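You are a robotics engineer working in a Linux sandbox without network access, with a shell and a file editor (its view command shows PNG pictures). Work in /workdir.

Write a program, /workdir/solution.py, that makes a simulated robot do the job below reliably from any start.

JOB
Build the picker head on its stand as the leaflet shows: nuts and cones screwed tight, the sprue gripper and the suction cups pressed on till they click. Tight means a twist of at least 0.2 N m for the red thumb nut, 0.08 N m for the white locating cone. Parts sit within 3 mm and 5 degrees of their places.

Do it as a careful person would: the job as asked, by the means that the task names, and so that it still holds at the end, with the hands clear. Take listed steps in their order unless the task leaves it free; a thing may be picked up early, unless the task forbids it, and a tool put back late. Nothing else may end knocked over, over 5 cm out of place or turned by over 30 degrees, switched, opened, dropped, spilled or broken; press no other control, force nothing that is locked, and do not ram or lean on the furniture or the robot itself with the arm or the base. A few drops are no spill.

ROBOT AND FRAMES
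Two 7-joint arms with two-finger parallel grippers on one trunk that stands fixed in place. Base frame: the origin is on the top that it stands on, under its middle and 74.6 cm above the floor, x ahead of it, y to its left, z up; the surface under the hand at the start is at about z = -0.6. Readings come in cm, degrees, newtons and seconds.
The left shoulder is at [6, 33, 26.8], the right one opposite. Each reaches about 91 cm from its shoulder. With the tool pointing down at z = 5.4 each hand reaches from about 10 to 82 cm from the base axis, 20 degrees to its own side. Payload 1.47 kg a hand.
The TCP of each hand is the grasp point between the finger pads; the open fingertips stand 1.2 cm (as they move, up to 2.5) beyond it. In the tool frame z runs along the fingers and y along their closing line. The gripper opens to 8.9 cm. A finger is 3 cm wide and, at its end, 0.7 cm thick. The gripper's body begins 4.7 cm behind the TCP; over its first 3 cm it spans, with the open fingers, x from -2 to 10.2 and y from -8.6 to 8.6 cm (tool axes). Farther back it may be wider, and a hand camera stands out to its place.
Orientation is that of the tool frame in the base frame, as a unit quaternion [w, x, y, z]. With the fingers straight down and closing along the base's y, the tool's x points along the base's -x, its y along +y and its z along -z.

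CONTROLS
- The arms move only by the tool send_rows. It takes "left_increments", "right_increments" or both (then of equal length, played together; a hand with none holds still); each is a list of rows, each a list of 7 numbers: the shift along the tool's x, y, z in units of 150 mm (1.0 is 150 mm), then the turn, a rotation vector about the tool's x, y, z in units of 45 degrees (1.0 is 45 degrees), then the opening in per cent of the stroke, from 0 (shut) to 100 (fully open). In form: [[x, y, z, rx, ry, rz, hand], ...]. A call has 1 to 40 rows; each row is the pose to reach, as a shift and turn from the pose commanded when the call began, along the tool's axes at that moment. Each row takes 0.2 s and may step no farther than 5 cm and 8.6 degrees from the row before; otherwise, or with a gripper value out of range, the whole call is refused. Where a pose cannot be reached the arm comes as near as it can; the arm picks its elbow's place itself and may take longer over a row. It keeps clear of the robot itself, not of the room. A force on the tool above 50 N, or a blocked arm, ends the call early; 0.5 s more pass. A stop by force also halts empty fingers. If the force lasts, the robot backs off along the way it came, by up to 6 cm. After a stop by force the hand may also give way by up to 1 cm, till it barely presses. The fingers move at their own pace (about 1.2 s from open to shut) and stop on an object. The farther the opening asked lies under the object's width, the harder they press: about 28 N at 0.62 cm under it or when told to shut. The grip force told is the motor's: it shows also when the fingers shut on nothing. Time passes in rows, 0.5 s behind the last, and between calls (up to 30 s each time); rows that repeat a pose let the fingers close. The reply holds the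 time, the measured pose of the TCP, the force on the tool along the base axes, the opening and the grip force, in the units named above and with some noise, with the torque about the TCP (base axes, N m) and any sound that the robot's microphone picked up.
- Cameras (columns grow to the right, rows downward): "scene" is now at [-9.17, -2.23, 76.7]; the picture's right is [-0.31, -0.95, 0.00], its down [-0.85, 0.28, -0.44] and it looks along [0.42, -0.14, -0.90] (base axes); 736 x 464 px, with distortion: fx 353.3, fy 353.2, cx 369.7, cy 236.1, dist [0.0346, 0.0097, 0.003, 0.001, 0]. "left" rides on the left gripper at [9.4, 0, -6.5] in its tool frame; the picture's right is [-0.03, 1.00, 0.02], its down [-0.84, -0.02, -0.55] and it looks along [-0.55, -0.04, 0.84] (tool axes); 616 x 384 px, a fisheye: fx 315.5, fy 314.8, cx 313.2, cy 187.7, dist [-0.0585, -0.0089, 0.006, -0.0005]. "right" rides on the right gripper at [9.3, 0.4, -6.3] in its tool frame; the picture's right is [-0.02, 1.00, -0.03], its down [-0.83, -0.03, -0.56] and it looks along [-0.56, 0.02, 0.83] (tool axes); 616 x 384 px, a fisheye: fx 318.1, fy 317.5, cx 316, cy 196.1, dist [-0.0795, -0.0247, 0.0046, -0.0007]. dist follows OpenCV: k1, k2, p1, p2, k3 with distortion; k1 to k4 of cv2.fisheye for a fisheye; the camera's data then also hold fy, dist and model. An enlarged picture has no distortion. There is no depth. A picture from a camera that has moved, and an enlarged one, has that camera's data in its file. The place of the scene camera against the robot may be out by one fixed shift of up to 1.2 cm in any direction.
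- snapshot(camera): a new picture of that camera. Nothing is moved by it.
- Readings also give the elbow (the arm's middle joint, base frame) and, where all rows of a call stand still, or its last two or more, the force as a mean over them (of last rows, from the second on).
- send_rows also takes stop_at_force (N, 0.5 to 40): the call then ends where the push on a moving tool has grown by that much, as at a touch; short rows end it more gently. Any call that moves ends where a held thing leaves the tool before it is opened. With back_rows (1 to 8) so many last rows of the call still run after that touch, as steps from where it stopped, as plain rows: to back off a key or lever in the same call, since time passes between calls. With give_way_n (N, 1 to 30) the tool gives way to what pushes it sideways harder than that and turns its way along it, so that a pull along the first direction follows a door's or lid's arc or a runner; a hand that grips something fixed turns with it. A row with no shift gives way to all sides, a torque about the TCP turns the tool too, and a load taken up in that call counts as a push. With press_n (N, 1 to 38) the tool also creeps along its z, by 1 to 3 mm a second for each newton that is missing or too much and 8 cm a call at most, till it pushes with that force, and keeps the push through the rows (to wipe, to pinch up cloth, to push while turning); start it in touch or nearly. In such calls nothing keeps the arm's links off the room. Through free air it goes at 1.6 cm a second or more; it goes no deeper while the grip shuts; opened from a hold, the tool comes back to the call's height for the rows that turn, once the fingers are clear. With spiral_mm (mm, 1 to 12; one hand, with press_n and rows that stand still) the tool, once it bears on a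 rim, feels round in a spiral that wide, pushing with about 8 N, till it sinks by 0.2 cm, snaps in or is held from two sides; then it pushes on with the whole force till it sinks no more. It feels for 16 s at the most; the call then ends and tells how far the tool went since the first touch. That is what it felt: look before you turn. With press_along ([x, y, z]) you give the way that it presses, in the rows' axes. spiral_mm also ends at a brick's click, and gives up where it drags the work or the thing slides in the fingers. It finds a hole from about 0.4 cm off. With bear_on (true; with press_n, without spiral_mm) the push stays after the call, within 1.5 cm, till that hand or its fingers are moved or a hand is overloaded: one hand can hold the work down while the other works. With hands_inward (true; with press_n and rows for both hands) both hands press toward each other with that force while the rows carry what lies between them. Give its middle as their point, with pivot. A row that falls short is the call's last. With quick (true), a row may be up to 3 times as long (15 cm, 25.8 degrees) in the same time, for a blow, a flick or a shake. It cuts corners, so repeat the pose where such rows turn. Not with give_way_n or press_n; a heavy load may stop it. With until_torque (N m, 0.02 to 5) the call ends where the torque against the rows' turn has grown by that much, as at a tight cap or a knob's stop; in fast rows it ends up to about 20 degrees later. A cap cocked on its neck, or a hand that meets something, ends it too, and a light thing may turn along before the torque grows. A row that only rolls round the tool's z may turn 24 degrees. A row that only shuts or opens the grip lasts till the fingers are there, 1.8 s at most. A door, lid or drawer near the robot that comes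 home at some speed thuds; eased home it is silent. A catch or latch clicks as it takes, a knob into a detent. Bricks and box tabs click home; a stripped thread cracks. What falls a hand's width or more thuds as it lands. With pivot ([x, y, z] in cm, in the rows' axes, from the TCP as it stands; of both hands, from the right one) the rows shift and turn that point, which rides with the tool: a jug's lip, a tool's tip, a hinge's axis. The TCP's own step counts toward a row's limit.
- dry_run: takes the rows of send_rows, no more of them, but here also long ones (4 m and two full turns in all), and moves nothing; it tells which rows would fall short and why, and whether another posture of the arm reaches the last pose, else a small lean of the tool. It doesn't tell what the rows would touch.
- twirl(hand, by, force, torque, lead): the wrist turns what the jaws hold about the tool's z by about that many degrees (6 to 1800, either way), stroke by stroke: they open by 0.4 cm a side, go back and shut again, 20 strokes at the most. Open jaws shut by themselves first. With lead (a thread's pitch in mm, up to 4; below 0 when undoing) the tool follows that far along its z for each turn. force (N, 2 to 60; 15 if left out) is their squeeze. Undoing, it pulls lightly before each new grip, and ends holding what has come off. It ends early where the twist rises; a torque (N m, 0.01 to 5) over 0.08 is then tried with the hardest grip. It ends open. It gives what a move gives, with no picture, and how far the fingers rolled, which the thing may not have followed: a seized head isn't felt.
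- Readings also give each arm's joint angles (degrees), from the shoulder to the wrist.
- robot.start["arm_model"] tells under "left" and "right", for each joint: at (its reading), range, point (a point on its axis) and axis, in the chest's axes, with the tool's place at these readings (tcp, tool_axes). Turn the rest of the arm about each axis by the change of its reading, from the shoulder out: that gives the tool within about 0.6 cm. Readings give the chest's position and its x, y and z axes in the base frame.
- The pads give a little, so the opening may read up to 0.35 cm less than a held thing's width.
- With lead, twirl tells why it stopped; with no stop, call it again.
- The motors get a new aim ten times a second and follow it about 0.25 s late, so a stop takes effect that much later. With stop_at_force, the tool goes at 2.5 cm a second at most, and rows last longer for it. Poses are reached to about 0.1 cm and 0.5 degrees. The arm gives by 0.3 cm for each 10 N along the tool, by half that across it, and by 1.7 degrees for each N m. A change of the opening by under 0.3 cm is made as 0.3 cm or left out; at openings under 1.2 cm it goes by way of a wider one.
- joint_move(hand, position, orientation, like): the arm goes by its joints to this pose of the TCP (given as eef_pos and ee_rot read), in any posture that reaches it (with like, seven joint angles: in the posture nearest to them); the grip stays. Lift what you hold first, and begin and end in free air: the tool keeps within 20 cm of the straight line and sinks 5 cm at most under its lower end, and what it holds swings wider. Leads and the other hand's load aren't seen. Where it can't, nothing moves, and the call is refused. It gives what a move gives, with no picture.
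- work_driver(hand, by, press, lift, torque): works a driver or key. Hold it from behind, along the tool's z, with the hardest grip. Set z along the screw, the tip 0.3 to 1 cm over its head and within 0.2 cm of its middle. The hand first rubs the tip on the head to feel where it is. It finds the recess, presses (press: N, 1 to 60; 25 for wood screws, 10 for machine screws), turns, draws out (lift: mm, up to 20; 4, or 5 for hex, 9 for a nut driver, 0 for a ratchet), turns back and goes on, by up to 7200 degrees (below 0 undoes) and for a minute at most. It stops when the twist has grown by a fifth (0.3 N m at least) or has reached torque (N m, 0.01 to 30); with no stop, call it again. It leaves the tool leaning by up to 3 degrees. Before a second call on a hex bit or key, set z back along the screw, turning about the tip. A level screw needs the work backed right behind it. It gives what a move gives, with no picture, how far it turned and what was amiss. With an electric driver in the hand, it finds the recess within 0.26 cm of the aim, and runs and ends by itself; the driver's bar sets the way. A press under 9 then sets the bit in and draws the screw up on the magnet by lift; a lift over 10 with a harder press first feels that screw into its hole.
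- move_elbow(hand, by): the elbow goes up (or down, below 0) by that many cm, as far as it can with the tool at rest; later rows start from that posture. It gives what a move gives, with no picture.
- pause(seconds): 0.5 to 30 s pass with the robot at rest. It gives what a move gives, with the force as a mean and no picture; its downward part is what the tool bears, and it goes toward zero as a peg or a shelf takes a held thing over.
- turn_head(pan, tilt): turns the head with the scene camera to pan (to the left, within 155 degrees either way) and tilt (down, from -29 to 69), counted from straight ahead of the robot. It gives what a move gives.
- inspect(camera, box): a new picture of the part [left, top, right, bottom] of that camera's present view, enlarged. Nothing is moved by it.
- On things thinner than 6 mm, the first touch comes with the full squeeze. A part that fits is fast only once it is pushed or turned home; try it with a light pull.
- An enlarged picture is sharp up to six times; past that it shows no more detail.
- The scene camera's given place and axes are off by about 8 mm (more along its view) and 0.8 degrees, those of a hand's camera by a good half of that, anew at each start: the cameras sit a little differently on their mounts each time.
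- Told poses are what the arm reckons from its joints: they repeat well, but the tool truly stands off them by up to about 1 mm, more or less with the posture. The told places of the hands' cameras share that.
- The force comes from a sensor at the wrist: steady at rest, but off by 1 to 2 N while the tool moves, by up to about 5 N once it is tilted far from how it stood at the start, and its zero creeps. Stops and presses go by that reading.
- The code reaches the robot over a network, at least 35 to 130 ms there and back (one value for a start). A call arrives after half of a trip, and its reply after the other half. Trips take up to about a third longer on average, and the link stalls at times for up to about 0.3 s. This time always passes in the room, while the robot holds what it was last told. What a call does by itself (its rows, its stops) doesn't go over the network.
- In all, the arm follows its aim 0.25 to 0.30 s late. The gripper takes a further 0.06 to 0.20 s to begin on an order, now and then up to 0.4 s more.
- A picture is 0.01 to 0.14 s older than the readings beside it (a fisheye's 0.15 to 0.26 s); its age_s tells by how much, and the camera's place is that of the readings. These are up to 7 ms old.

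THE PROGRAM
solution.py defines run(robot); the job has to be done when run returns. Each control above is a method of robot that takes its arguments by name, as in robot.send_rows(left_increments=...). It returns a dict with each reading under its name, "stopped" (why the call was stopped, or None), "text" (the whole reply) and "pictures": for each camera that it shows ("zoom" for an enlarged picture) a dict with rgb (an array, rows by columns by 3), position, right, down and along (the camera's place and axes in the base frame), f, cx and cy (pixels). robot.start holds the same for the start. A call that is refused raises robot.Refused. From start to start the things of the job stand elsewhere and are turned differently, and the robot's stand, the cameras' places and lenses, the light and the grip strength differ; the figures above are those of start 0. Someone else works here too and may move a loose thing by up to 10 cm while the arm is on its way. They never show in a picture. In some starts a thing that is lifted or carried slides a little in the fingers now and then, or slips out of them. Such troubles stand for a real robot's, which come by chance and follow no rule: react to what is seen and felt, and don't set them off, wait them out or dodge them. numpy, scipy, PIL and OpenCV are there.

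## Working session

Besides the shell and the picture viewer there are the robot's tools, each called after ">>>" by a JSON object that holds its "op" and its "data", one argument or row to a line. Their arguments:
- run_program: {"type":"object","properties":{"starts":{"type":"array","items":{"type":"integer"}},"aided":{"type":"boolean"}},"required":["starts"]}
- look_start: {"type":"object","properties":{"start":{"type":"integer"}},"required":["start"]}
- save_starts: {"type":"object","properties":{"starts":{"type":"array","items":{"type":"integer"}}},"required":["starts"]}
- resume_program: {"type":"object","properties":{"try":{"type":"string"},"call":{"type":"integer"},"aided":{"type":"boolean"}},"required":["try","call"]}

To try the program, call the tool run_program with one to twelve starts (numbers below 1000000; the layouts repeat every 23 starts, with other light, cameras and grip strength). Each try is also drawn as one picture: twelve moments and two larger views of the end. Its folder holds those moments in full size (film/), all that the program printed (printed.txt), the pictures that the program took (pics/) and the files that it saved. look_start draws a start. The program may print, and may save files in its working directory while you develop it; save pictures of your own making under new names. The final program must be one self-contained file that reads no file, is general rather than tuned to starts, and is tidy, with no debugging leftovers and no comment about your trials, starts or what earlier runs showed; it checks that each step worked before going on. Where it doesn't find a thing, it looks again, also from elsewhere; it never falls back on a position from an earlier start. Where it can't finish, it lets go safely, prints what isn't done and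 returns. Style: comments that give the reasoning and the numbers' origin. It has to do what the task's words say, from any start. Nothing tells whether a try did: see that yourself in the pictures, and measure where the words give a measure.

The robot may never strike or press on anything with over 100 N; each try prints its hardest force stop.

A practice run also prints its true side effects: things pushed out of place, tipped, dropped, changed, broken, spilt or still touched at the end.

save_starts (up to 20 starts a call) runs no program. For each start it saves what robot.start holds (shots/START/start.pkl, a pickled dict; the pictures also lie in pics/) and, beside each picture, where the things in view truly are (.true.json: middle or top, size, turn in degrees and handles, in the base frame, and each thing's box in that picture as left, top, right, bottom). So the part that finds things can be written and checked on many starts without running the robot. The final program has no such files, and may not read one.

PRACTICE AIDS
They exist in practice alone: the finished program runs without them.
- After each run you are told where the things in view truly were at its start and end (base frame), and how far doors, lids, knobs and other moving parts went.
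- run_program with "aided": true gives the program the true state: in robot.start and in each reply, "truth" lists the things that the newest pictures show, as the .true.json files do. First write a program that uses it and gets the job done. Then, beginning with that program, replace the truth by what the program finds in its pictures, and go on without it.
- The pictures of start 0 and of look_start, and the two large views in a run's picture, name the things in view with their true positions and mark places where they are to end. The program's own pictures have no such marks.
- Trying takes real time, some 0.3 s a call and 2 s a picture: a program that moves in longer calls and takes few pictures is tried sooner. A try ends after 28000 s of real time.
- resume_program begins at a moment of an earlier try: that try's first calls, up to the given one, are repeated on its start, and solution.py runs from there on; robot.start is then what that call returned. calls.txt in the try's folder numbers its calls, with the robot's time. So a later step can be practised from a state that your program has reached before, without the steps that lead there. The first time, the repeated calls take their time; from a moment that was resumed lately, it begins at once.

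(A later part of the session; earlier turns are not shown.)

View /workdir/tmp/v.png

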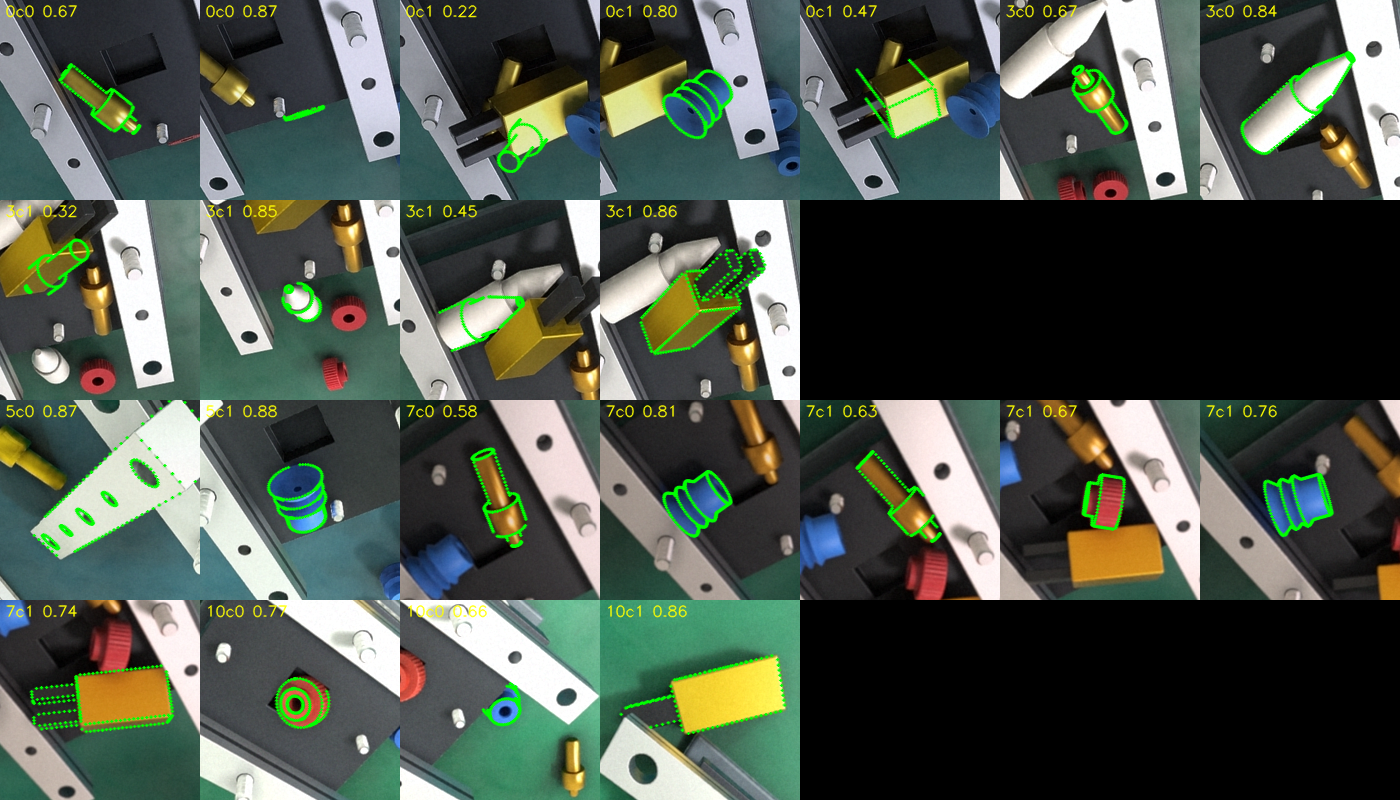

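```bash
cd /workdir && wc -l src/*.py && cat build.sh
```

```text
   335 src/a_geometry.py
   185 src/b_shapes.py
   272 src/c_vision.py
   232 src/d_arm.py
   258 src/e_finding.py
   114 src/f_room.py
   371 src/g_planner.py
   546 src/h_job.py
  2313 total
#!/bin/bash
cd /workdir; python3 - "$@" <<'P'
import glob,sys
open('solution.py','w').write('\n\n\n'.join(open(f).read().strip('\n') for f in sorted(glob.glob('src/*.py'))+sys.argv[1:])+'\n')
P
python3 -m py_compile solution.py; wc -l solution.py
```

```bash
cd /workdir && cat src/a_geometry.py src/b_shapes.py
```

```text
import copy
import heapq
import itertools
import re
from contextlib import contextmanager
from dataclasses import dataclass, replace
from functools import cached_property, lru_cache

import cv2
import numpy as np
from scipy import ndimage
from scipy.spatial.distance import cdist
from scipy.spatial.transform import Rotation

# ---------------------------------------------------------------- geometry

X, Y, Z = np.eye(3)
norm = np.linalg.norm


def unit(v):
    return v / np.maximum(norm(v, axis=-1, keepdims=True), 1e-12)


def turn(axis, degrees):
    """Rotation matrix about a unit axis."""
    return cv2.Rodrigues(np.asarray(axis, float) * np.radians(degrees))[0]


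def turn_vector(R):
    """Rotation vector of a matrix, in degrees."""
    return Rotation.from_matrix(R).as_rotvec(degrees=True)


def angle_between(a, b):
    return np.degrees(np.arctan2(norm(np.cross(a, b)), np.dot(a, b)))


def turn_onto(a, b):
    """The smallest rotation that takes direction a to direction b."""
    return turn(unit(np.cross(a, b)), angle_between(a, b))


def heading(v):
    return np.degrees(np.arctan2(v[1], v[0]))


def toward(degrees):
    return turn(Z, degrees) @ X


def level_distance(a, b):
    return norm((a - b)[..., :2], axis=-1)


def wrap(degrees):
    return (degrees + 180) % 360 - 180


def pointing_down(yaw, pitch=0, roll=0):
    """Tool axes with the fingers down; a positive pitch lifts the camera's side."""
    return turn(Z, yaw) @ np.diag([-1.0, 1, -1]) @ turn(Y, pitch) @ turn(X, roll)


class Pose:
    """A rigid placement: axes R and origin p."""

    def __init__(self, R=np.eye(3), p=(0, 0, 0)):
        self.R, self.p = np.array(R, float), np.array(p, float)

    def __matmul__(self, other):
        return Pose(self.R @ other.R, self.R @ other.p + self.p)

    def __call__(self, points):
        return np.asarray(points) @ self.R.T + self.p

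    def local(self, points):
        return (np.asarray(points) - self.p) @ self.R

    def inverse(self):
        return Pose(self.R.T, -self.p @ self.R)

    def shifted(self, by):
        return Pose(self.R, self.p + by)

    def turned(self, R, about):
        return Pose(R @ self.R, R @ (self.p - about) + about)

    def nudged(self, step, about=None):
        """Turned by step[3:6] (degrees) about a point, then shifted by step[:3]."""
        about = self.p if about is None else about
        return self.turned(turn(step[3:6], 1), about).shifted(step[:3])

    def towards(self, other, share):
        step = np.r_[other.p - self.p, turn_vector(other.R @ self.R.T)]
        return self.nudged(step * share)

    @property
    def axis(self):
        return self.R[:, 2]


# ------------------------------------------------------------------ shapes
# Each piece gives points and tangents on the edges that an eye may see. Solid
# pieces also give a signed distance and points on their skin, which serve for
# hiding and for clearance.

def lattice(*steps):
    """All combinations of the given coordinates, along a last axis."""
    return np.stack(np.meshgrid(*steps, indexing="ij"), -1).astype(float)


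def spaced(a, b, spacing):
    """Even steps from a to b, both included, no longer than `spacing`."""
    return np.linspace(a, b, int(np.ceil(norm(np.subtract(b, a)) / spacing)) + 1)


def line_samples(a, b, count):
    a, b = np.asarray(a, float), np.asarray(b, float)
    share = (np.arange(count)[:, None] + 1) / (count + 1)
    return a + share * (b - a), np.tile(unit(b - a), (count, 1))


def ring_samples(centre, radius, count):
    a = np.arange(count) * 2 * np.pi / count
    out = np.c_[np.cos(a), np.sin(a), 0 * a]
    return centre + radius * out, np.cross(Z, out)


class Box:
    def __init__(self, size_x, size_y, z0, z1, at=(0, 0), counts=(12, 12, 12)):
        self.middle = np.array([*at, (z0 + z1) / 2])
        self.half = np.array([size_x, size_y, z1 - z0]) / 2
        self.counts = counts

    def distance(self, points):
        d = abs(points - self.middle) - self.half
        return norm(np.maximum(d, 0), axis=-1) + np.minimum(d.max(-1), 0)

    def skin(self, spacing):
        points = lattice(*(spaced(-h, h, spacing) for h in self.half))
        return self.middle + points[(abs(points) > self.half - 1e-6).any(-1)]

    def edges(self, eye):
        for k, signs in itertools.product(range(3), itertools.product((-1, 1), repeat=2)):
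            ends = [self.middle + self.half * np.insert(signs, k, end) for end in (-1, 1)]
            yield line_samples(*ends, self.counts[k])


class Lathe:
    """A solid turned about z from a profile of (radius, z) corners."""

    def __init__(self, profile, at=(0, 0), count=36, rims=None):
        self.r, self.z = np.array(profile, float).T
        self.at, self.count = np.array([*at, 0.0]), count
        self.rims = range(len(profile)) if rims is None else rims
        self.middle = self.at + Z * (self.z[0] + self.z[-1]) / 2
        self.half = np.array([self.r.max(), self.r.max(), np.ptp(self.z) / 2])

    def distance(self, points):
        r = np.hypot(points[..., 0] - self.at[0], points[..., 1] - self.at[1])
        z = points[..., 2]
        corner_r, corner_z = np.r_[0, self.r, 0], np.r_[self.z[0], self.z, self.z[-1]]
        run, rise = np.diff(corner_r), np.diff(corner_z)
        dr, dz = r[..., None] - corner_r[:-1], z[..., None] - corner_z[:-1]
        share = np.clip((dr * run + dz * rise) / (run ** 2 + rise ** 2), 0, 1)
        gap = np.hypot(dr - share * run, dz - share * rise).min(-1)
        return np.where(r < np.interp(z, self.z, self.r, left=-1, right=-1), -gap, gap)

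    def skin(self, spacing):
        corners = np.c_[np.r_[0, self.r, 0], np.r_[self.z[0], self.z, self.z[-1]]]
        profile = np.vstack([spaced(a, b, spacing)[1:] for a, b in zip(corners, corners[1:])])
        return np.vstack([ring_samples(self.at + Z * z, r, int(2 * np.pi * r / spacing) + 1)[0]
                          for r, z in profile])

    def edges(self, eye):
        for i in self.rims:
            yield ring_samples(self.at + Z * self.z[i], self.r[i], self.count)
        eye = eye - self.at
        for r0, z0, r1, z1 in zip(self.r, self.z, self.r[1:], self.z[1:]):
            if z1 - z0 < 0.25:
                continue
            # A cone's outline runs where the line of sight grazes it.
            cosine = (r0 + (r1 - r0) * (eye[2] - z0) / (z1 - z0)) / max(norm(eye[:2]), 1e-6)
            for side in (-1, 1) if abs(cosine) < 0.9 else ():
                a = np.arctan2(eye[1], eye[0]) + side * np.arccos(cosine)
                out = np.array([np.cos(a), np.sin(a), 0])
                yield line_samples(self.at + r0 * out + z0 * Z, self.at + r1 * out + z1 * Z,
                                   self.count // (3 if z1 - z0 > 0.73 else 8))


class Tent:
    """A folded card that stands with its ridge along x."""

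    def __init__(self, width, depth, height):
        self.middle, self.half = Z * height / 2, np.array([width, depth, height]) / 2
        self.normal = unit(np.array([0, height, depth / 2]))
        self.faces = [np.array([[-1, s, -1], [1, s, -1], [1, 0, 1], [-1, 0, 1]]) * self.half
                      + self.middle for s in (-1, 1)]

    def distance(self, points):
        over_face = abs(points) @ self.normal - self.normal[1] * self.half[1]
        return np.maximum(over_face, (abs(points - self.middle) - self.half).max(-1))

    def skin(self, spacing):
        return np.vstack([spaced(low, high, spacing) for a, b, c, d in self.faces
                          for low, high in zip(spaced(a, b, spacing), spaced(d, c, spacing))])

    def edges(self, eye):
        for corners, k in itertools.product(self.faces, range(3)):
            yield line_samples(corners[k - 1], corners[k], 30)


class Hole:
    """The rim of a bore along z."""

    def __init__(self, centre, radius, count=24):
        self.rim = ring_samples(np.array(centre, float), radius, count)

    def edges(self, eye):
        yield self.rim


class Pocket:
    """The rim of a rectangular recess about the z axis."""

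    def __init__(self, size_x, size_y, z):
        self.corners = np.array([[-1, -1, 1], [1, -1, 1], [1, 1, 1], [-1, 1, 1]]) * [
            size_x / 2, size_y / 2, z]

    def edges(self, eye):
        for k in range(4):
            yield line_samples(self.corners[k - 1], self.corners[k], 10)


class Shape:
    def __init__(self, solids, marks=()):
        self.solids, self.marks, self.pieces = solids, marks, [*solids, *marks]
        low = np.min([s.middle - s.half for s in solids], 0)
        high = np.max([s.middle + s.half for s in solids], 0)
        self.middle, self.half = (low + high) / 2, (high - low) / 2

    def distance(self, points, within=3.0):
        """Signed distance, cut off at `within` so that far points cost little."""
        gap = np.full(points.shape[:-1], float(within))
        near = (abs(points - self.middle) < self.half + within).all(-1)
        if near.any():
            points, least = points[near], gap[near]
            for solid in self.solids:
                close = (abs(points - solid.middle) < solid.half + within).all(-1)
                if close.any():
                    least[close] = np.minimum(least[close], solid.distance(points[close]))
            gap[near] = least
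        return gap

    @lru_cache(maxsize=None)
    def skin(self, spacing):
        return np.vstack([solid.skin(spacing) for solid in self.solids])

    def edges(self, eye):
        points, tangents = zip(*(edge for piece in self.pieces for edge in piece.edges(eye)))
        return np.vstack(points), np.vstack(tangents)


class Flattened(Shape):
    """A soft shape, pressed together along its y."""

    def __init__(self, shape, ratio):
        super().__init__(shape.solids)
        self.ratio = np.array([1, ratio, 1])

    def distance(self, points, within=3.0):
        return super().distance(points / self.ratio, within)

    def edges(self, eye):
        points, tangents = super().edges(eye / self.ratio)
        return points * self.ratio, unit(tangents * self.ratio)


@dataclass(eq=False)
class Body:
    """A shape at a place, in this start's size."""
    shape: Shape
    pose: Pose
    scale: float = 1.0

    @cached_property
    def middle(self):
        return self.point(self.shape.middle)

    @cached_property
    def radius(self):
        return self.scale * norm(self.shape.half)

    def point(self, local):
        return self.pose(self.scale * np.asarray(local, float))

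    def at(self, pose):
        return replace(self, pose=pose)

    def shifted(self, by):
        return self.at(self.pose.shifted(by))

    def moved(self, by):
        return self.at(by @ self.pose)

    def spun(self, degrees, axis=Z):
        return self.at(self.pose.turned(turn(axis, degrees), self.middle))

    def skin(self, spacing):
        return self.point(self.shape.skin(spacing))

    def resting_on(self, level):
        return self.shifted(Z * (level - self.skin(0.4)[:, 2].min()))

    def distance(self, points, within=3.0):
        local = self.pose.local(points) / self.scale
        return self.scale * self.shape.distance(local, within / self.scale)

    def edges(self, eye):
        points, tangents = self.shape.edges(self.pose.local(eye) / self.scale)
        return points, tangents @ self.pose.R.T


def in_sight(points, eye, bodies):
    """Which points no body hides from the eye; the rays are probed densely at first."""
    lengths = np.r_[0.04, 0.08, np.arange(0.15, 2, 0.15), np.arange(2, 12, 0.3)]
    to_eye = eye - points
    lengths = np.minimum(lengths, norm(to_eye, axis=1)[:, None])
    probes = points[:, None] + unit(to_eye)[:, None] * lengths[..., None]
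    seen = np.ones(len(points), bool)
    for body in bodies:
        if seen.any() and norm(points - body.middle, axis=1).min() < body.radius + 12:
            seen[seen] = body.distance(probes[seen], 0.01).min(1) > -0.006
    return seen
# --------------------------------------------------------------- the parts
# Sizes are in cm, measured from enlarged pictures. The whole kit shares one
# scale factor, which is measured on the stand.

PLATE_HEIGHT = 4.4           # the stand's plate over the bench; its top is the stand's z = 0
RAIL_Y, CONE_X, DOWEL_X, STEM_X = 4.8, 4.4, 3.6, 7.4
STUD_HEIGHT, CONE_STUD_HEIGHT, DOWEL_HEIGHT = 3.95, 1.2, 1.0
SIDES = (-1, 1)


def pin(radius, height, at, count):
    return Lathe([(radius, 0), (radius, height - 0.09), (radius - 0.09, height)], at, count, [0, 2])


PLATE = Box(11.2, 12.4, -1.4, 0, counts=(30, 30, 3))
STAND = Shape([PLATE,
               *(pin(0.39, STUD_HEIGHT, (0, s * RAIL_Y), 24) for s in SIDES),
               *(pin(0.3, CONE_STUD_HEIGHT, (s * CONE_X, 0), 16) for s in SIDES),
               *(pin(0.295, DOWEL_HEIGHT, (s * DOWEL_X, t * RAIL_Y), 16)
                 for s in SIDES for t in SIDES)],
              [Pocket(2.1, 2.7, 0)])
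STAND_FOOT = Shape([Box(12.2, 13.3, -PLATE_HEIGHT, -3.6), Box(11.2, 12.4, -3.6, -1.4)])



def rails_at(*ys, on=None):
    holes = [(0, 0.43), *((s * x, r) for x, r in ((DOWEL_X, 0.325), (STEM_X, 0.53)) for s in SIDES)]
    solids = [Box(17.6, 2.2, 0, 2, (0, y), (30, 6, 4)) for y in ys]
    marks = [Hole((x, y, z), r) for x, r in holes for y in ys for z in (0, 2)]
    return Shape([*on.solids, *solids], [*on.marks, *marks]) if on else Shape(solids, marks)


RAIL_SHAPE, STAND_WITH_RAILS = rails_at(0), rails_at(-RAIL_Y, RAIL_Y, on=STAND)
NUT_SHAPE = Shape([Lathe([(0.8, 0), (0.8, 0.52), (1.26, 0.52), (1.26, 1.6)], count=48, rims=[0, 2, 3])],
                  [Hole((0, 0, z), 0.43, 40) for z in (0, 1.6)])
CONE_SHAPE = Shape([Lathe([(1, 0), (1, 3.8), (0.8, 3.8), (0.8, 4.8), (0.2, 6.6)], count=48,
                          rims=[0, 1, 4])], [Hole((0, 0, 0), 0.33)])
SPRUE_SHAPE = Shape([Box(2, 2.6, 0, 4.6, counts=(10, 14, 20)),
                     *(Box(0.9, 0.6, 4.6, 7, (0, s * 0.7), (4, 3, 8)) for s in SIDES)])
STEM_SHAPE = Shape([Lathe([(0.5, 0), (0.5, 2.4), (0.85, 2.4), (0.85, 3.74), (0.81, 3.78),
                           (0.35, 3.78), (0.35, 4.5), (0.255, 4.7)], count=40, rims=[0, 2, 4, 5, 7])])
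CUP_SHAPE = Shape([Lathe([(0.95, 0), (0.95, 0.9), (1.2, 1.17), (0.97, 1.45), (1.2, 1.75),
                          (0.97, 2.0), (1.3, 2.43)], count=56, rims=[0, 2, 4, 6])])
RACK_SHAPE = Shape([Box(17, 4, 0, 2.8, counts=(30, 8, 4))])
LEAFLET_SHAPE = Shape([Tent(43.5, 20, 27.5)])
TALLEST_THING = 30           # the leaflet at its largest


@dataclass(frozen=True, eq=False)
class Kind:
    """A kind of part. Its z points up as it is mounted; the fingers close along its y."""
    name: str
    shape: Shape
    colour: str
    seats: tuple                 # places of its origin, in the stand's frame
    entry: float                 # its height over the seat where it first meets its mate
    grip_z: float                # the height on it of the middle of the grip
    tip_z: float                 # and of the fingertips, in a grip from above
    rests: tuple                 # the ways it can lie, as turns from upright; the steadiest first

    @property
    def is_round(self):
        return isinstance(self.shape.solids[0], Lathe)


def corner_seats(z):
    return tuple((s * STEM_X, t * RAIL_Y, z) for s in SIDES for t in SIDES)


UPRIGHT, LYING, UPSIDE_DOWN = (turn(Y, lean) for lean in (0, 90, 180))
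RAIL = Kind("rail", RAIL_SHAPE, "pale", tuple((0, s * RAIL_Y, 0) for s in SIDES),
            entry=STUD_HEIGHT, grip_z=1.2, tip_z=0.5, rests=(UPRIGHT, turn(X, 90)))
NUT = Kind("thumb nut", NUT_SHAPE, "red", tuple((0, s * RAIL_Y, 2) for s in SIDES),
           entry=STUD_HEIGHT - 2, grip_z=1.0, tip_z=0.42, rests=(UPRIGHT, LYING, UPSIDE_DOWN))
CONE = Kind("locating cone", CONE_SHAPE, "pale", tuple((s * CONE_X, 0, 0) for s in SIDES),
            entry=CONE_STUD_HEIGHT, grip_z=2.8, tip_z=2.3, rests=(LYING, UPRIGHT))
SPRUE = Kind("sprue gripper", SPRUE_SHAPE, "brass", ((0, 0, -0.9),),
             entry=0.9, grip_z=3.2, tip_z=3.0, rests=(LYING, UPRIGHT, LYING @ turn(Z, 90)))
STEM = Kind("cup stem", STEM_SHAPE, "brass", corner_seats(-0.4),
            entry=2.4, grip_z=3.1, tip_z=2.65, rests=(UPRIGHT, turn(Y, 86)))
CUP = Kind("suction cup", CUP_SHAPE, "blue", corner_seats(3.4),
           entry=0.9, grip_z=1.4, tip_z=0.5, rests=(UPRIGHT, turn(Y, 85), UPSIDE_DOWN))
KINDS = (RAIL, NUT, CONE, SPRUE, STEM, CUP)          # in the leaflet's order

# The twist asked (N m), half as much again as the job's since the wrist also feels rubbing,
# and the thread's pitch (mm).
TIGHT = {NUT: (0.3, 1.25), CONE: (0.14, 1.0)}
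CLICKING = (SPRUE, CUP)
# Lower than this over its seat, a part has found its way: between `entry` and its thread or catch.
SLIDES_TO = {RAIL: 0.35, NUT: 1.15, CONE: 0.75, SPRUE: 0.8, STEM: 0.4, CUP: 0.5}


@dataclass(eq=False)
class Part(Body):
    kind: Kind = None

    @property
    def grip_point(self):
        return self.point(Z * self.kind.grip_z)

    @property
    def size(self):
        return 2 * self.scale * self.shape.half

    @property
    def lean(self):
        return angle_between(self.pose.axis, Z)

    @property
    def spins_freely(self):
        return self.kind.is_round and abs(self.pose.axis[2]) > 0.9

    @cached_property
    def bottom(self):
        return self.skin(0.4)[:, 2].min()

    @property
    def upward(self):
        """The direction that will point up once it has come to rest, by the least tipping."""
        spins = [180 - heading(self.pose.R[2])] if self.kind.is_round else [0, 180]
        return max((self.pose.R @ (rest @ turn(Z, spin))[2]
                    for rest in self.kind.rests for spin in spins), key=lambda up: up[2])

    def swung(self, degrees, axis=Z):
        """Turned about the middle of its main piece, the one that bears its colour."""
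        about = self.point(self.shape.solids[0].middle)
        return self.at(self.pose.turned(turn(axis, degrees), about))

    def settled(self, level):
        return self.at(self.pose.turned(turn_onto(self.upward, Z), self.middle)).resting_on(level)


# --------------------------------------------------------------- the robot
# Its outline is measured from pictures that each hand took of the rest.

def fixed(*solids, pose=Pose()):
    return Body(Shape(solids), pose)


MAST = [fixed(Lathe([(5.4, -1), (5.4, 5.5), (4, 7.5)]), Box(21.2, 5.4, 7.5, 10.3, (-2.4, 0))),
        fixed(Box(2.4, 2.4, 0, 60), Box(14, 14, 60, 76), pose=Pose(turn(Y, -12), 9 * Z))]
ARM_FOOT = Shape([Box(16.4, 13, -1, 0), Lathe([(6.3, 0), (6.3, 1.2)])])
ARM_FEET = [Body(ARM_FOOT, Pose(p=(6, 33 * s, 0))) for s in SIDES]
ARM_PLUGS = [fixed(Box(7, 7, 0, 6, (-7.5, 0)), pose=foot.pose) for foot in ARM_FEET]
ROBOT_BASE = [*MAST, *ARM_FEET, *ARM_PLUGS]

FULL_OPENING = 8.9
SQUEEZE = 0.62               # so far under a thing's width, the fingers press with 28 N


def fingertip(opening):
    """The tips ride on 5.5 cm links: 1.2 cm past the TCP when open, 2.5 at most."""
    return np.sqrt(5.5 ** 2 - (opening / 2 - 0.85) ** 2) - 2.97


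def finger_shape(opening):
    tip, gap = fingertip(opening), opening / 2
    knuckle = 4.3 + 0.49 * opening + 0.7 * (opening > 1)
    pieces = [(3.1, gap, gap + 0.68, tip - 4, tip),          # pad
              (1.7, gap, gap + 1.25, tip - 4, tip - 1),      # its backing
              (2.9, gap, gap + 1.7, -4.7, tip - 4),          # hinge
              (1.4, gap, (gap + knuckle) / 2 + 0.8, -4.7, tip - 5),
              (1.4, gap, min(knuckle, 8.6), -8.5, tip - 6)]
    return Shape([Box(width, y1 - y0, z0, z1, (0, s * (y0 + y1) / 2))
                  for width, y0, y1, z0, z1 in pieces for s in SIDES])


PALM = Shape([Box(4.4, 10.2, -7, -4.7, (0.2, 0)), Box(7.6, 10.2, -15, -7, (0.1, 0)),
              Box(2.6, 3.4, -12.1, -8.1, (-4.4, 0)),             # plug
              Box(3.6, 3, -10, -5.9, (9.2, 0.2)),                # camera
              Box(6, 1.6, -14.5, -8.5, (6.6, 0.2))])             # its stalk


def balls(points, radius):
    return np.c_[points, np.full(len(points), radius)]


@lru_cache(maxsize=None)
def hand_balls(opening):
    """Points on the fingers and on the rest of the hand, each with the gap that it must keep.
    The fingers are placed after a close look, so that 1.4 mm will do for them."""
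    fingers = finger_shape(min(opening, FULL_OPENING)).solids
    return (np.vstack([balls(solid.skin(0.55), 0.14) for solid in fingers[:4]]),
            np.vstack([*(balls(solid.skin(1.3), 0.6) for solid in fingers[4:]),
                       balls(PALM.skin(1.6), 0.7)]))
```

```bash
cd /workdir && cat src/c_vision.py
```

```text
# ------------------------------------------------------------------ vision

def told_camera_pose(picture):
    axes = np.array([picture["right"], picture["down"], picture["along"]], float).T
    return Pose(Rotation.from_matrix(axes).as_matrix(), picture["position"])


def sample(image, pixels):
    """Bilinear values at an (n, m, 2) array of pixel places."""
    return cv2.remap(image, pixels.astype(np.float32), None, cv2.INTER_LINEAR,
                     borderMode=cv2.BORDER_REPLICATE)


def ramp(value, low, high):
    return np.clip((value - low) / (high - low), 0, 1)


def solid_clouds(bodies):
    return [body.point(solid.skin(max(body.radius / 12, 0.6)))
            for body in bodies for solid in body.shape.solids]


@dataclass(eq=False)
class Camera:
    """What is learnt about a camera while it is used."""
    fix: Pose = Pose()            # its true pose in its told one
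    white: tuple = None           # how it shows the white of the walls and the arms
    bench: tuple = None           # the bench's log(red / green) and log(blue / green)

    def learn_colours(self, views):
        pixels = np.vstack([view.rgb[::3, ::3].reshape(-1, 3) for view in views])
        pixels = pixels[pixels.max(1) < 250]
        light = pixels.min(1)
        self.white = np.median(pixels[light >= np.percentile(light, 88)], 0).astype(np.float32)
        # The bench is the one large surface that is short of red.
        tints = np.vstack([np.dstack(view.tints()).reshape(-1, 3)[::7] for view in views])
        tints = tints[tints[:, 2] > -2.2]
        self.bench = np.median(tints[tints[:, 0] < 0.6 * np.percentile(tints[:, 0], 5), :2], 0)


class View:
    """A picture with its lens, and the parts of the robot that stood in front of it."""

    def __init__(self, picture, camera, own_bodies=(), own_balls=()):
        self.picture, self.camera = picture, camera
        self.own_bodies, self.own_balls = own_bodies, own_balls
        self.rgb = np.ascontiguousarray(picture["rgb"], np.uint8)
        self.size = np.array(self.rgb.shape[1::-1])
        self.focal = np.array([picture["f"], picture.get("fy", picture["f"])])
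        self.centre = np.array([picture["cx"], picture["cy"]])
        self.model, self.dist = picture.get("model"), picture.get("dist")
        self.told = told_camera_pose(picture)
        self._slopes = None

    @property
    def pose(self):
        return self.told @ self.camera.fix

    def reduced(self, point, pixels_per_cm):
        """The same view with no more than so many pixels to the cm at a point."""
        factor = int(self.pixels_per_cm(point) / pixels_per_cm + 0.5)
        if factor < 2:
            return self
        width, height = self.size // factor
        rgb = cv2.resize(self.rgb[:height * factor, :width * factor], (width, height),
                         interpolation=cv2.INTER_AREA)
        (f, fy), (cx, cy) = self.focal / factor, (self.centre + 0.5) / factor - 0.5
        return View({**self.picture, "rgb": rgb, "f": f, "fy": fy, "cx": cx, "cy": cy},
                    self.camera, self.own_bodies, self.own_balls)

    def pixels(self, local):
        """Pixel places of points given in the camera's own axes."""
        x, y, z = np.moveaxis(local, -1, 0)
        k = self.dist
        if self.model == "fisheye":
            r = np.maximum(np.hypot(x, y), 1e-9)
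            a = np.arctan2(r, z)
            # Past 1.45 rad the polynomial folds back; such points are sent off the picture.
            gain = np.where(a < 1.45, a * np.polyval([*k[::-1], 1], a * a), 9) / r
            x, y = x * gain, y * gain
        else:
            z = np.maximum(z, 1e-3)
            x, y = x / z, y / z
            if k is not None:
                rr = x * x + y * y
                gain = 1 + k[0] * rr + k[1] * rr ** 2 + k[4] * rr ** 3
                gain = np.where(rr < 3, gain, 9)
                x, y = (x * gain + 2 * k[2] * x * y + k[3] * (rr + 2 * x * x),
                        y * gain + k[2] * (rr + 2 * y * y) + 2 * k[3] * x * y)
        return np.stack([x, y], -1) * self.focal + self.centre

    def project(self, points):
        return self.pixels(self.pose.local(points))

    def rays(self, pixels):
        """Directions in the base frame; the lens model is inverted by iteration."""
        wanted = (np.asarray(pixels, float) - self.centre) / self.focal
        flat = wanted.copy()
        for _ in range(1 if self.dist is None else 15):
            a = norm(flat, axis=-1, keepdims=True)
            if self.model == "fisheye":
                a = np.minimum(a, 1.44)
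                local = np.concatenate([unit(flat) * np.sin(a), np.cos(a)], -1)
            else:
                local = np.concatenate([flat, np.ones_like(a)], -1)
            flat += wanted - (self.pixels(local) - self.centre) / self.focal
        return unit(local) @ self.pose.R.T

    def on_level(self, pixels, z):
        rays = self.rays(pixels)
        return self.pose.p + rays * (z - self.pose.p[2]) / np.minimum(rays[..., 2:], -1e-3)

    def shows(self, pixels, border=3):
        return ((pixels >= border) & (pixels < self.size - border)).all(-1)

    def pixels_per_cm(self, point):
        return self.focal[0] / norm(point - self.pose.p)

    def tints(self):
        """Logarithms of red and of blue over green, and of the lightness against white."""
        image = (cv2.GaussianBlur(self.rgb.astype(np.float32), (0, 0), 1) + 2) / self.camera.white
        red, green, blue = np.log(cv2.split(image))
        return red - green, blue - green, np.log(image.mean(2))

    @cached_property
    def colours(self):
        """For each colour, how well each pixel shows it, from 0 to 1. The bounds lie in the
        gaps between the clusters that the materials form among these logarithms."""
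        red, blue, light = self.tints()
        bench_red, bench_blue = self.camera.bench
        benchlike = red / bench_red                     # sheen takes it from 1 toward 0
        beside = blue - np.clip(benchlike, 0, 1.6) * bench_blue
        grey = ramp(abs(benchlike), 0.45, 0.25) * ramp(abs(blue), 0.35, 0.2)
        maps = {
            "bench": ramp(benchlike, 0.3, 0.5) * ramp(abs(beside), 0.25, 0.15)
                     * ramp(light, -2.4, -2.1),
            "red": ramp(red + 0.6 * np.minimum(blue, 0), 0.12, 0.35) * ramp(light, -2.6, -2.2),
            "blue": ramp(blue - max(bench_blue, 0), 0.12, 0.3) * ramp(red, -0.1, -0.25),
            "brass": ramp(-np.maximum(beside, blue) - np.maximum(red, 0), 0.1, 0.3)
                     * ramp(light, -2.5, -2.1),
            "pale": grey * ramp(light, -1.05, -0.75),
            "dark": grey * ramp(light, -0.6, -0.9)}
        return {name: image.astype(np.float32) for name, image in maps.items()}

    def only(self, colour):
        """The same view, white where it shows a colour and black elsewhere."""
        rgb = np.dstack([255 * (cv2.blur(self.colours[colour], (3, 3)) > 0.4)] * 3)
        return View({**self.picture, "rgb": rgb}, self.camera, self.own_bodies, self.own_balls)

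    def blot(self, mask, clouds):
        """A mask with 0 over each cloud of points."""
        mask = mask.copy()
        for cloud in clouds:
            pixels = self.project(cloud)
            pixels = pixels[self.shows(pixels, -self.size.max())]
            if len(pixels):
                cv2.fillConvexPoly(mask, cv2.convexHull(pixels.round().astype(np.int32)), 0)
        return cv2.erode(mask, np.ones((3, 3)), borderValue=0)

    @cached_property
    def unhidden(self):
        """1 where the picture shows neither the robot nor the fisheye's black rim."""
        mask = np.zeros(self.rgb.shape[:2], np.float32)
        rim = 0.93 * self.focal[0] if self.model == "fisheye" else 9 * self.focal[0]
        cv2.circle(mask, self.centre.astype(int), int(rim), 1, cv2.FILLED)
        ball = unit(Box(2, 2, -1, 1).skin(0.7))
        return self.blot(mask, [*solid_clouds(self.own_bodies),
                                *(b[:3] + b[3] * ball for b in self.own_balls)])

    def uncovered(self, bodies):
        return self.blot(self.unhidden, solid_clouds(bodies))

    def edge_strength(self, pixels, normals):
        """Colour change per pixel across given normals. The root evens out dark and light."""
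        if self._slopes is None:
            image = np.sqrt(self.rgb.astype(np.float32) + 8) * 16
            image = cv2.GaussianBlur(image, (0, 0), 1.2 if self.dist is None else 0.7)
            self._slopes = [cv2.Sobel(image, -1, *order, scale=1 / 8) for order in ((1, 0), (0, 1))]
            self.grain = np.median(norm(self._slopes[0][::4, ::4], axis=2))
        across = sum(sample(slope, pixels) * normals[:, None, k, None]
                     for k, slope in enumerate(self._slopes))
        return norm(across, axis=2) / max(3 * self.grain, 1.2)


class Outline:
    """The edges of a body that a view should show, as pixels and normals."""

    def __init__(self, view, body, others=()):
        local, tangents = body.edges(view.pose.p)
        points = body.point(local)
        pixels = view.project(points)
        along = (view.project(points + 0.01 * tangents) - pixels) / 0.01
        self.gain = view.pixels_per_cm(body.middle)
        keep = view.shows(pixels) & (norm(along, axis=1) > 0.25 * self.gain)
        keep[keep] = in_sight(points[keep], view.pose.p, [body, *others])
        self.view, self.keep, self.local, self.pixels = view, keep, local[keep], pixels[keep]
        self.normals = unit(along[keep])[:, ::-1] * [1, -1]

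    def match(self, reach):
        """Find the picture's edge within `reach` pixels of each point, favouring near ones."""
        steps = np.arange(-np.ceil(reach) - 1, np.ceil(reach) + 2)
        s = self.view.edge_strength(
            self.pixels[:, None] + steps[:, None] * self.normals[:, None], self.normals)
        before, peak, after = s[:, :-2], s[:, 1:-1], s[:, 2:]
        merit = np.sqrt(peak) * ((peak >= before) & (peak > after) & (peak > 1))
        merit = merit * np.exp(-(steps[1:-1] / reach) ** 2)
        best = np.arange(len(s)), merit.argmax(1)
        bend = np.minimum(before[best] - 2 * peak[best] + after[best], -1e-6)
        self.offsets = steps[1:-1][best[1]] + np.clip((before - after)[best] / (2 * bend), -1, 1)
        self.weights = np.where(merit[best] > 0, np.minimum(peak[best] / 4, 1), 0)
        self.targets = self.pixels + self.offsets[:, None] * self.normals
        return self

    def misses(self, body, camera=None):
        """How far, in pixels, the matched edges lie from those of a body so placed."""
        local = (camera or self.view.pose).local(body.point(self.local))
        return ((self.view.pixels(local) - self.targets) * self.normals).sum(1)


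def robust_fit(misses, weights, x, spread, tolerance, rounds=3):
    """Gauss-Newton that discounts misses beyond `tolerance`, with x held to 0 +- spread."""
    x = np.array(x, float)
    r = misses(x)
    J = np.array([(misses(x + 1e-4 * e) - r) / 1e-4 for e in np.eye(len(x))]).T
    prior = np.diag(1 / np.square(spread))
    for _ in range(rounds):
        w = weights / (1 + (r / tolerance) ** 2) ** 2 / tolerance ** 2
        step = -np.linalg.solve(J.T @ (J * w[:, None]) + prior, J.T @ (w * r) + prior @ x)
        x, r = x + step, r + J @ step
    return x


def fit_body(views, body, spread, others=(), axes=np.eye(3), reach=0.2):
    """Move a body onto the edges in the views. `spread` tells how far it may be off, in cm
    and degrees about `axes`. Gives the body and the share of its outline that was seen."""
    def placed(x):
        return body.at(body.pose.nudged(np.r_[axes @ x[:3], axes @ x[3:]], body.middle))

    def outlines(x, reach):
        found = [Outline(view, placed(x), [*others, *view.own_bodies]) for view in views]
        return [o.match(max(reach * o.gain, 2.5)) for o in found if len(o.pixels)]

    x = np.zeros(6)
    for r in np.geomspace(reach, 0.025, 5):
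        seen = outlines(x, r)
        if not seen:
            return body, 0.0
        # Neighbouring points err alike, so each counts for a tenth of a measurement.
        x = robust_fit(lambda x: np.concatenate([o.misses(placed(x)) for o in seen]),
                       np.concatenate([o.weights for o in seen]) / 10, x, spread,
                       max(r * seen[0].gain / 2, 1.2))
    hits = [(abs(o.misses(placed(x))) < max(0.025 * o.gain, 1.2)) & (o.weights > 0) for o in seen]
    return placed(x), np.concatenate(hits).mean()


def search_body(views, guesses, span, step, others=(), axes=(X, Y)):
    """Slide each guess along some axes by up to `span` cm; give the one whose outline then lies
    best on edges. The views are coarsened until an edge is about as wide as a step."""
    views = [view.reduced(guesses[0].middle, 1.7 / step) for view in views]
    steps = spaced(-span, span, step)
    shifts = lattice(*[steps] * len(axes)).reshape(-1, len(axes)) @ np.array(axes)
    found = []
    for body in guesses:
        total, count = np.zeros(len(shifts)), 10
        for view in views:
            outline = Outline(view, body, [*others, *view.own_bodies])
            if len(outline.pixels):
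                pixels = view.project(body.point(outline.local)[:, None] + shifts)
                strength = view.edge_strength(pixels, outline.normals)
                total, count = total + (strength / (strength + 2)).sum(0), count + len(pixels)
        found.append((total.max() / count, body.shifted(shifts[total.argmax()])))
    return max(found, key=lambda pair: pair[0])[1]
```

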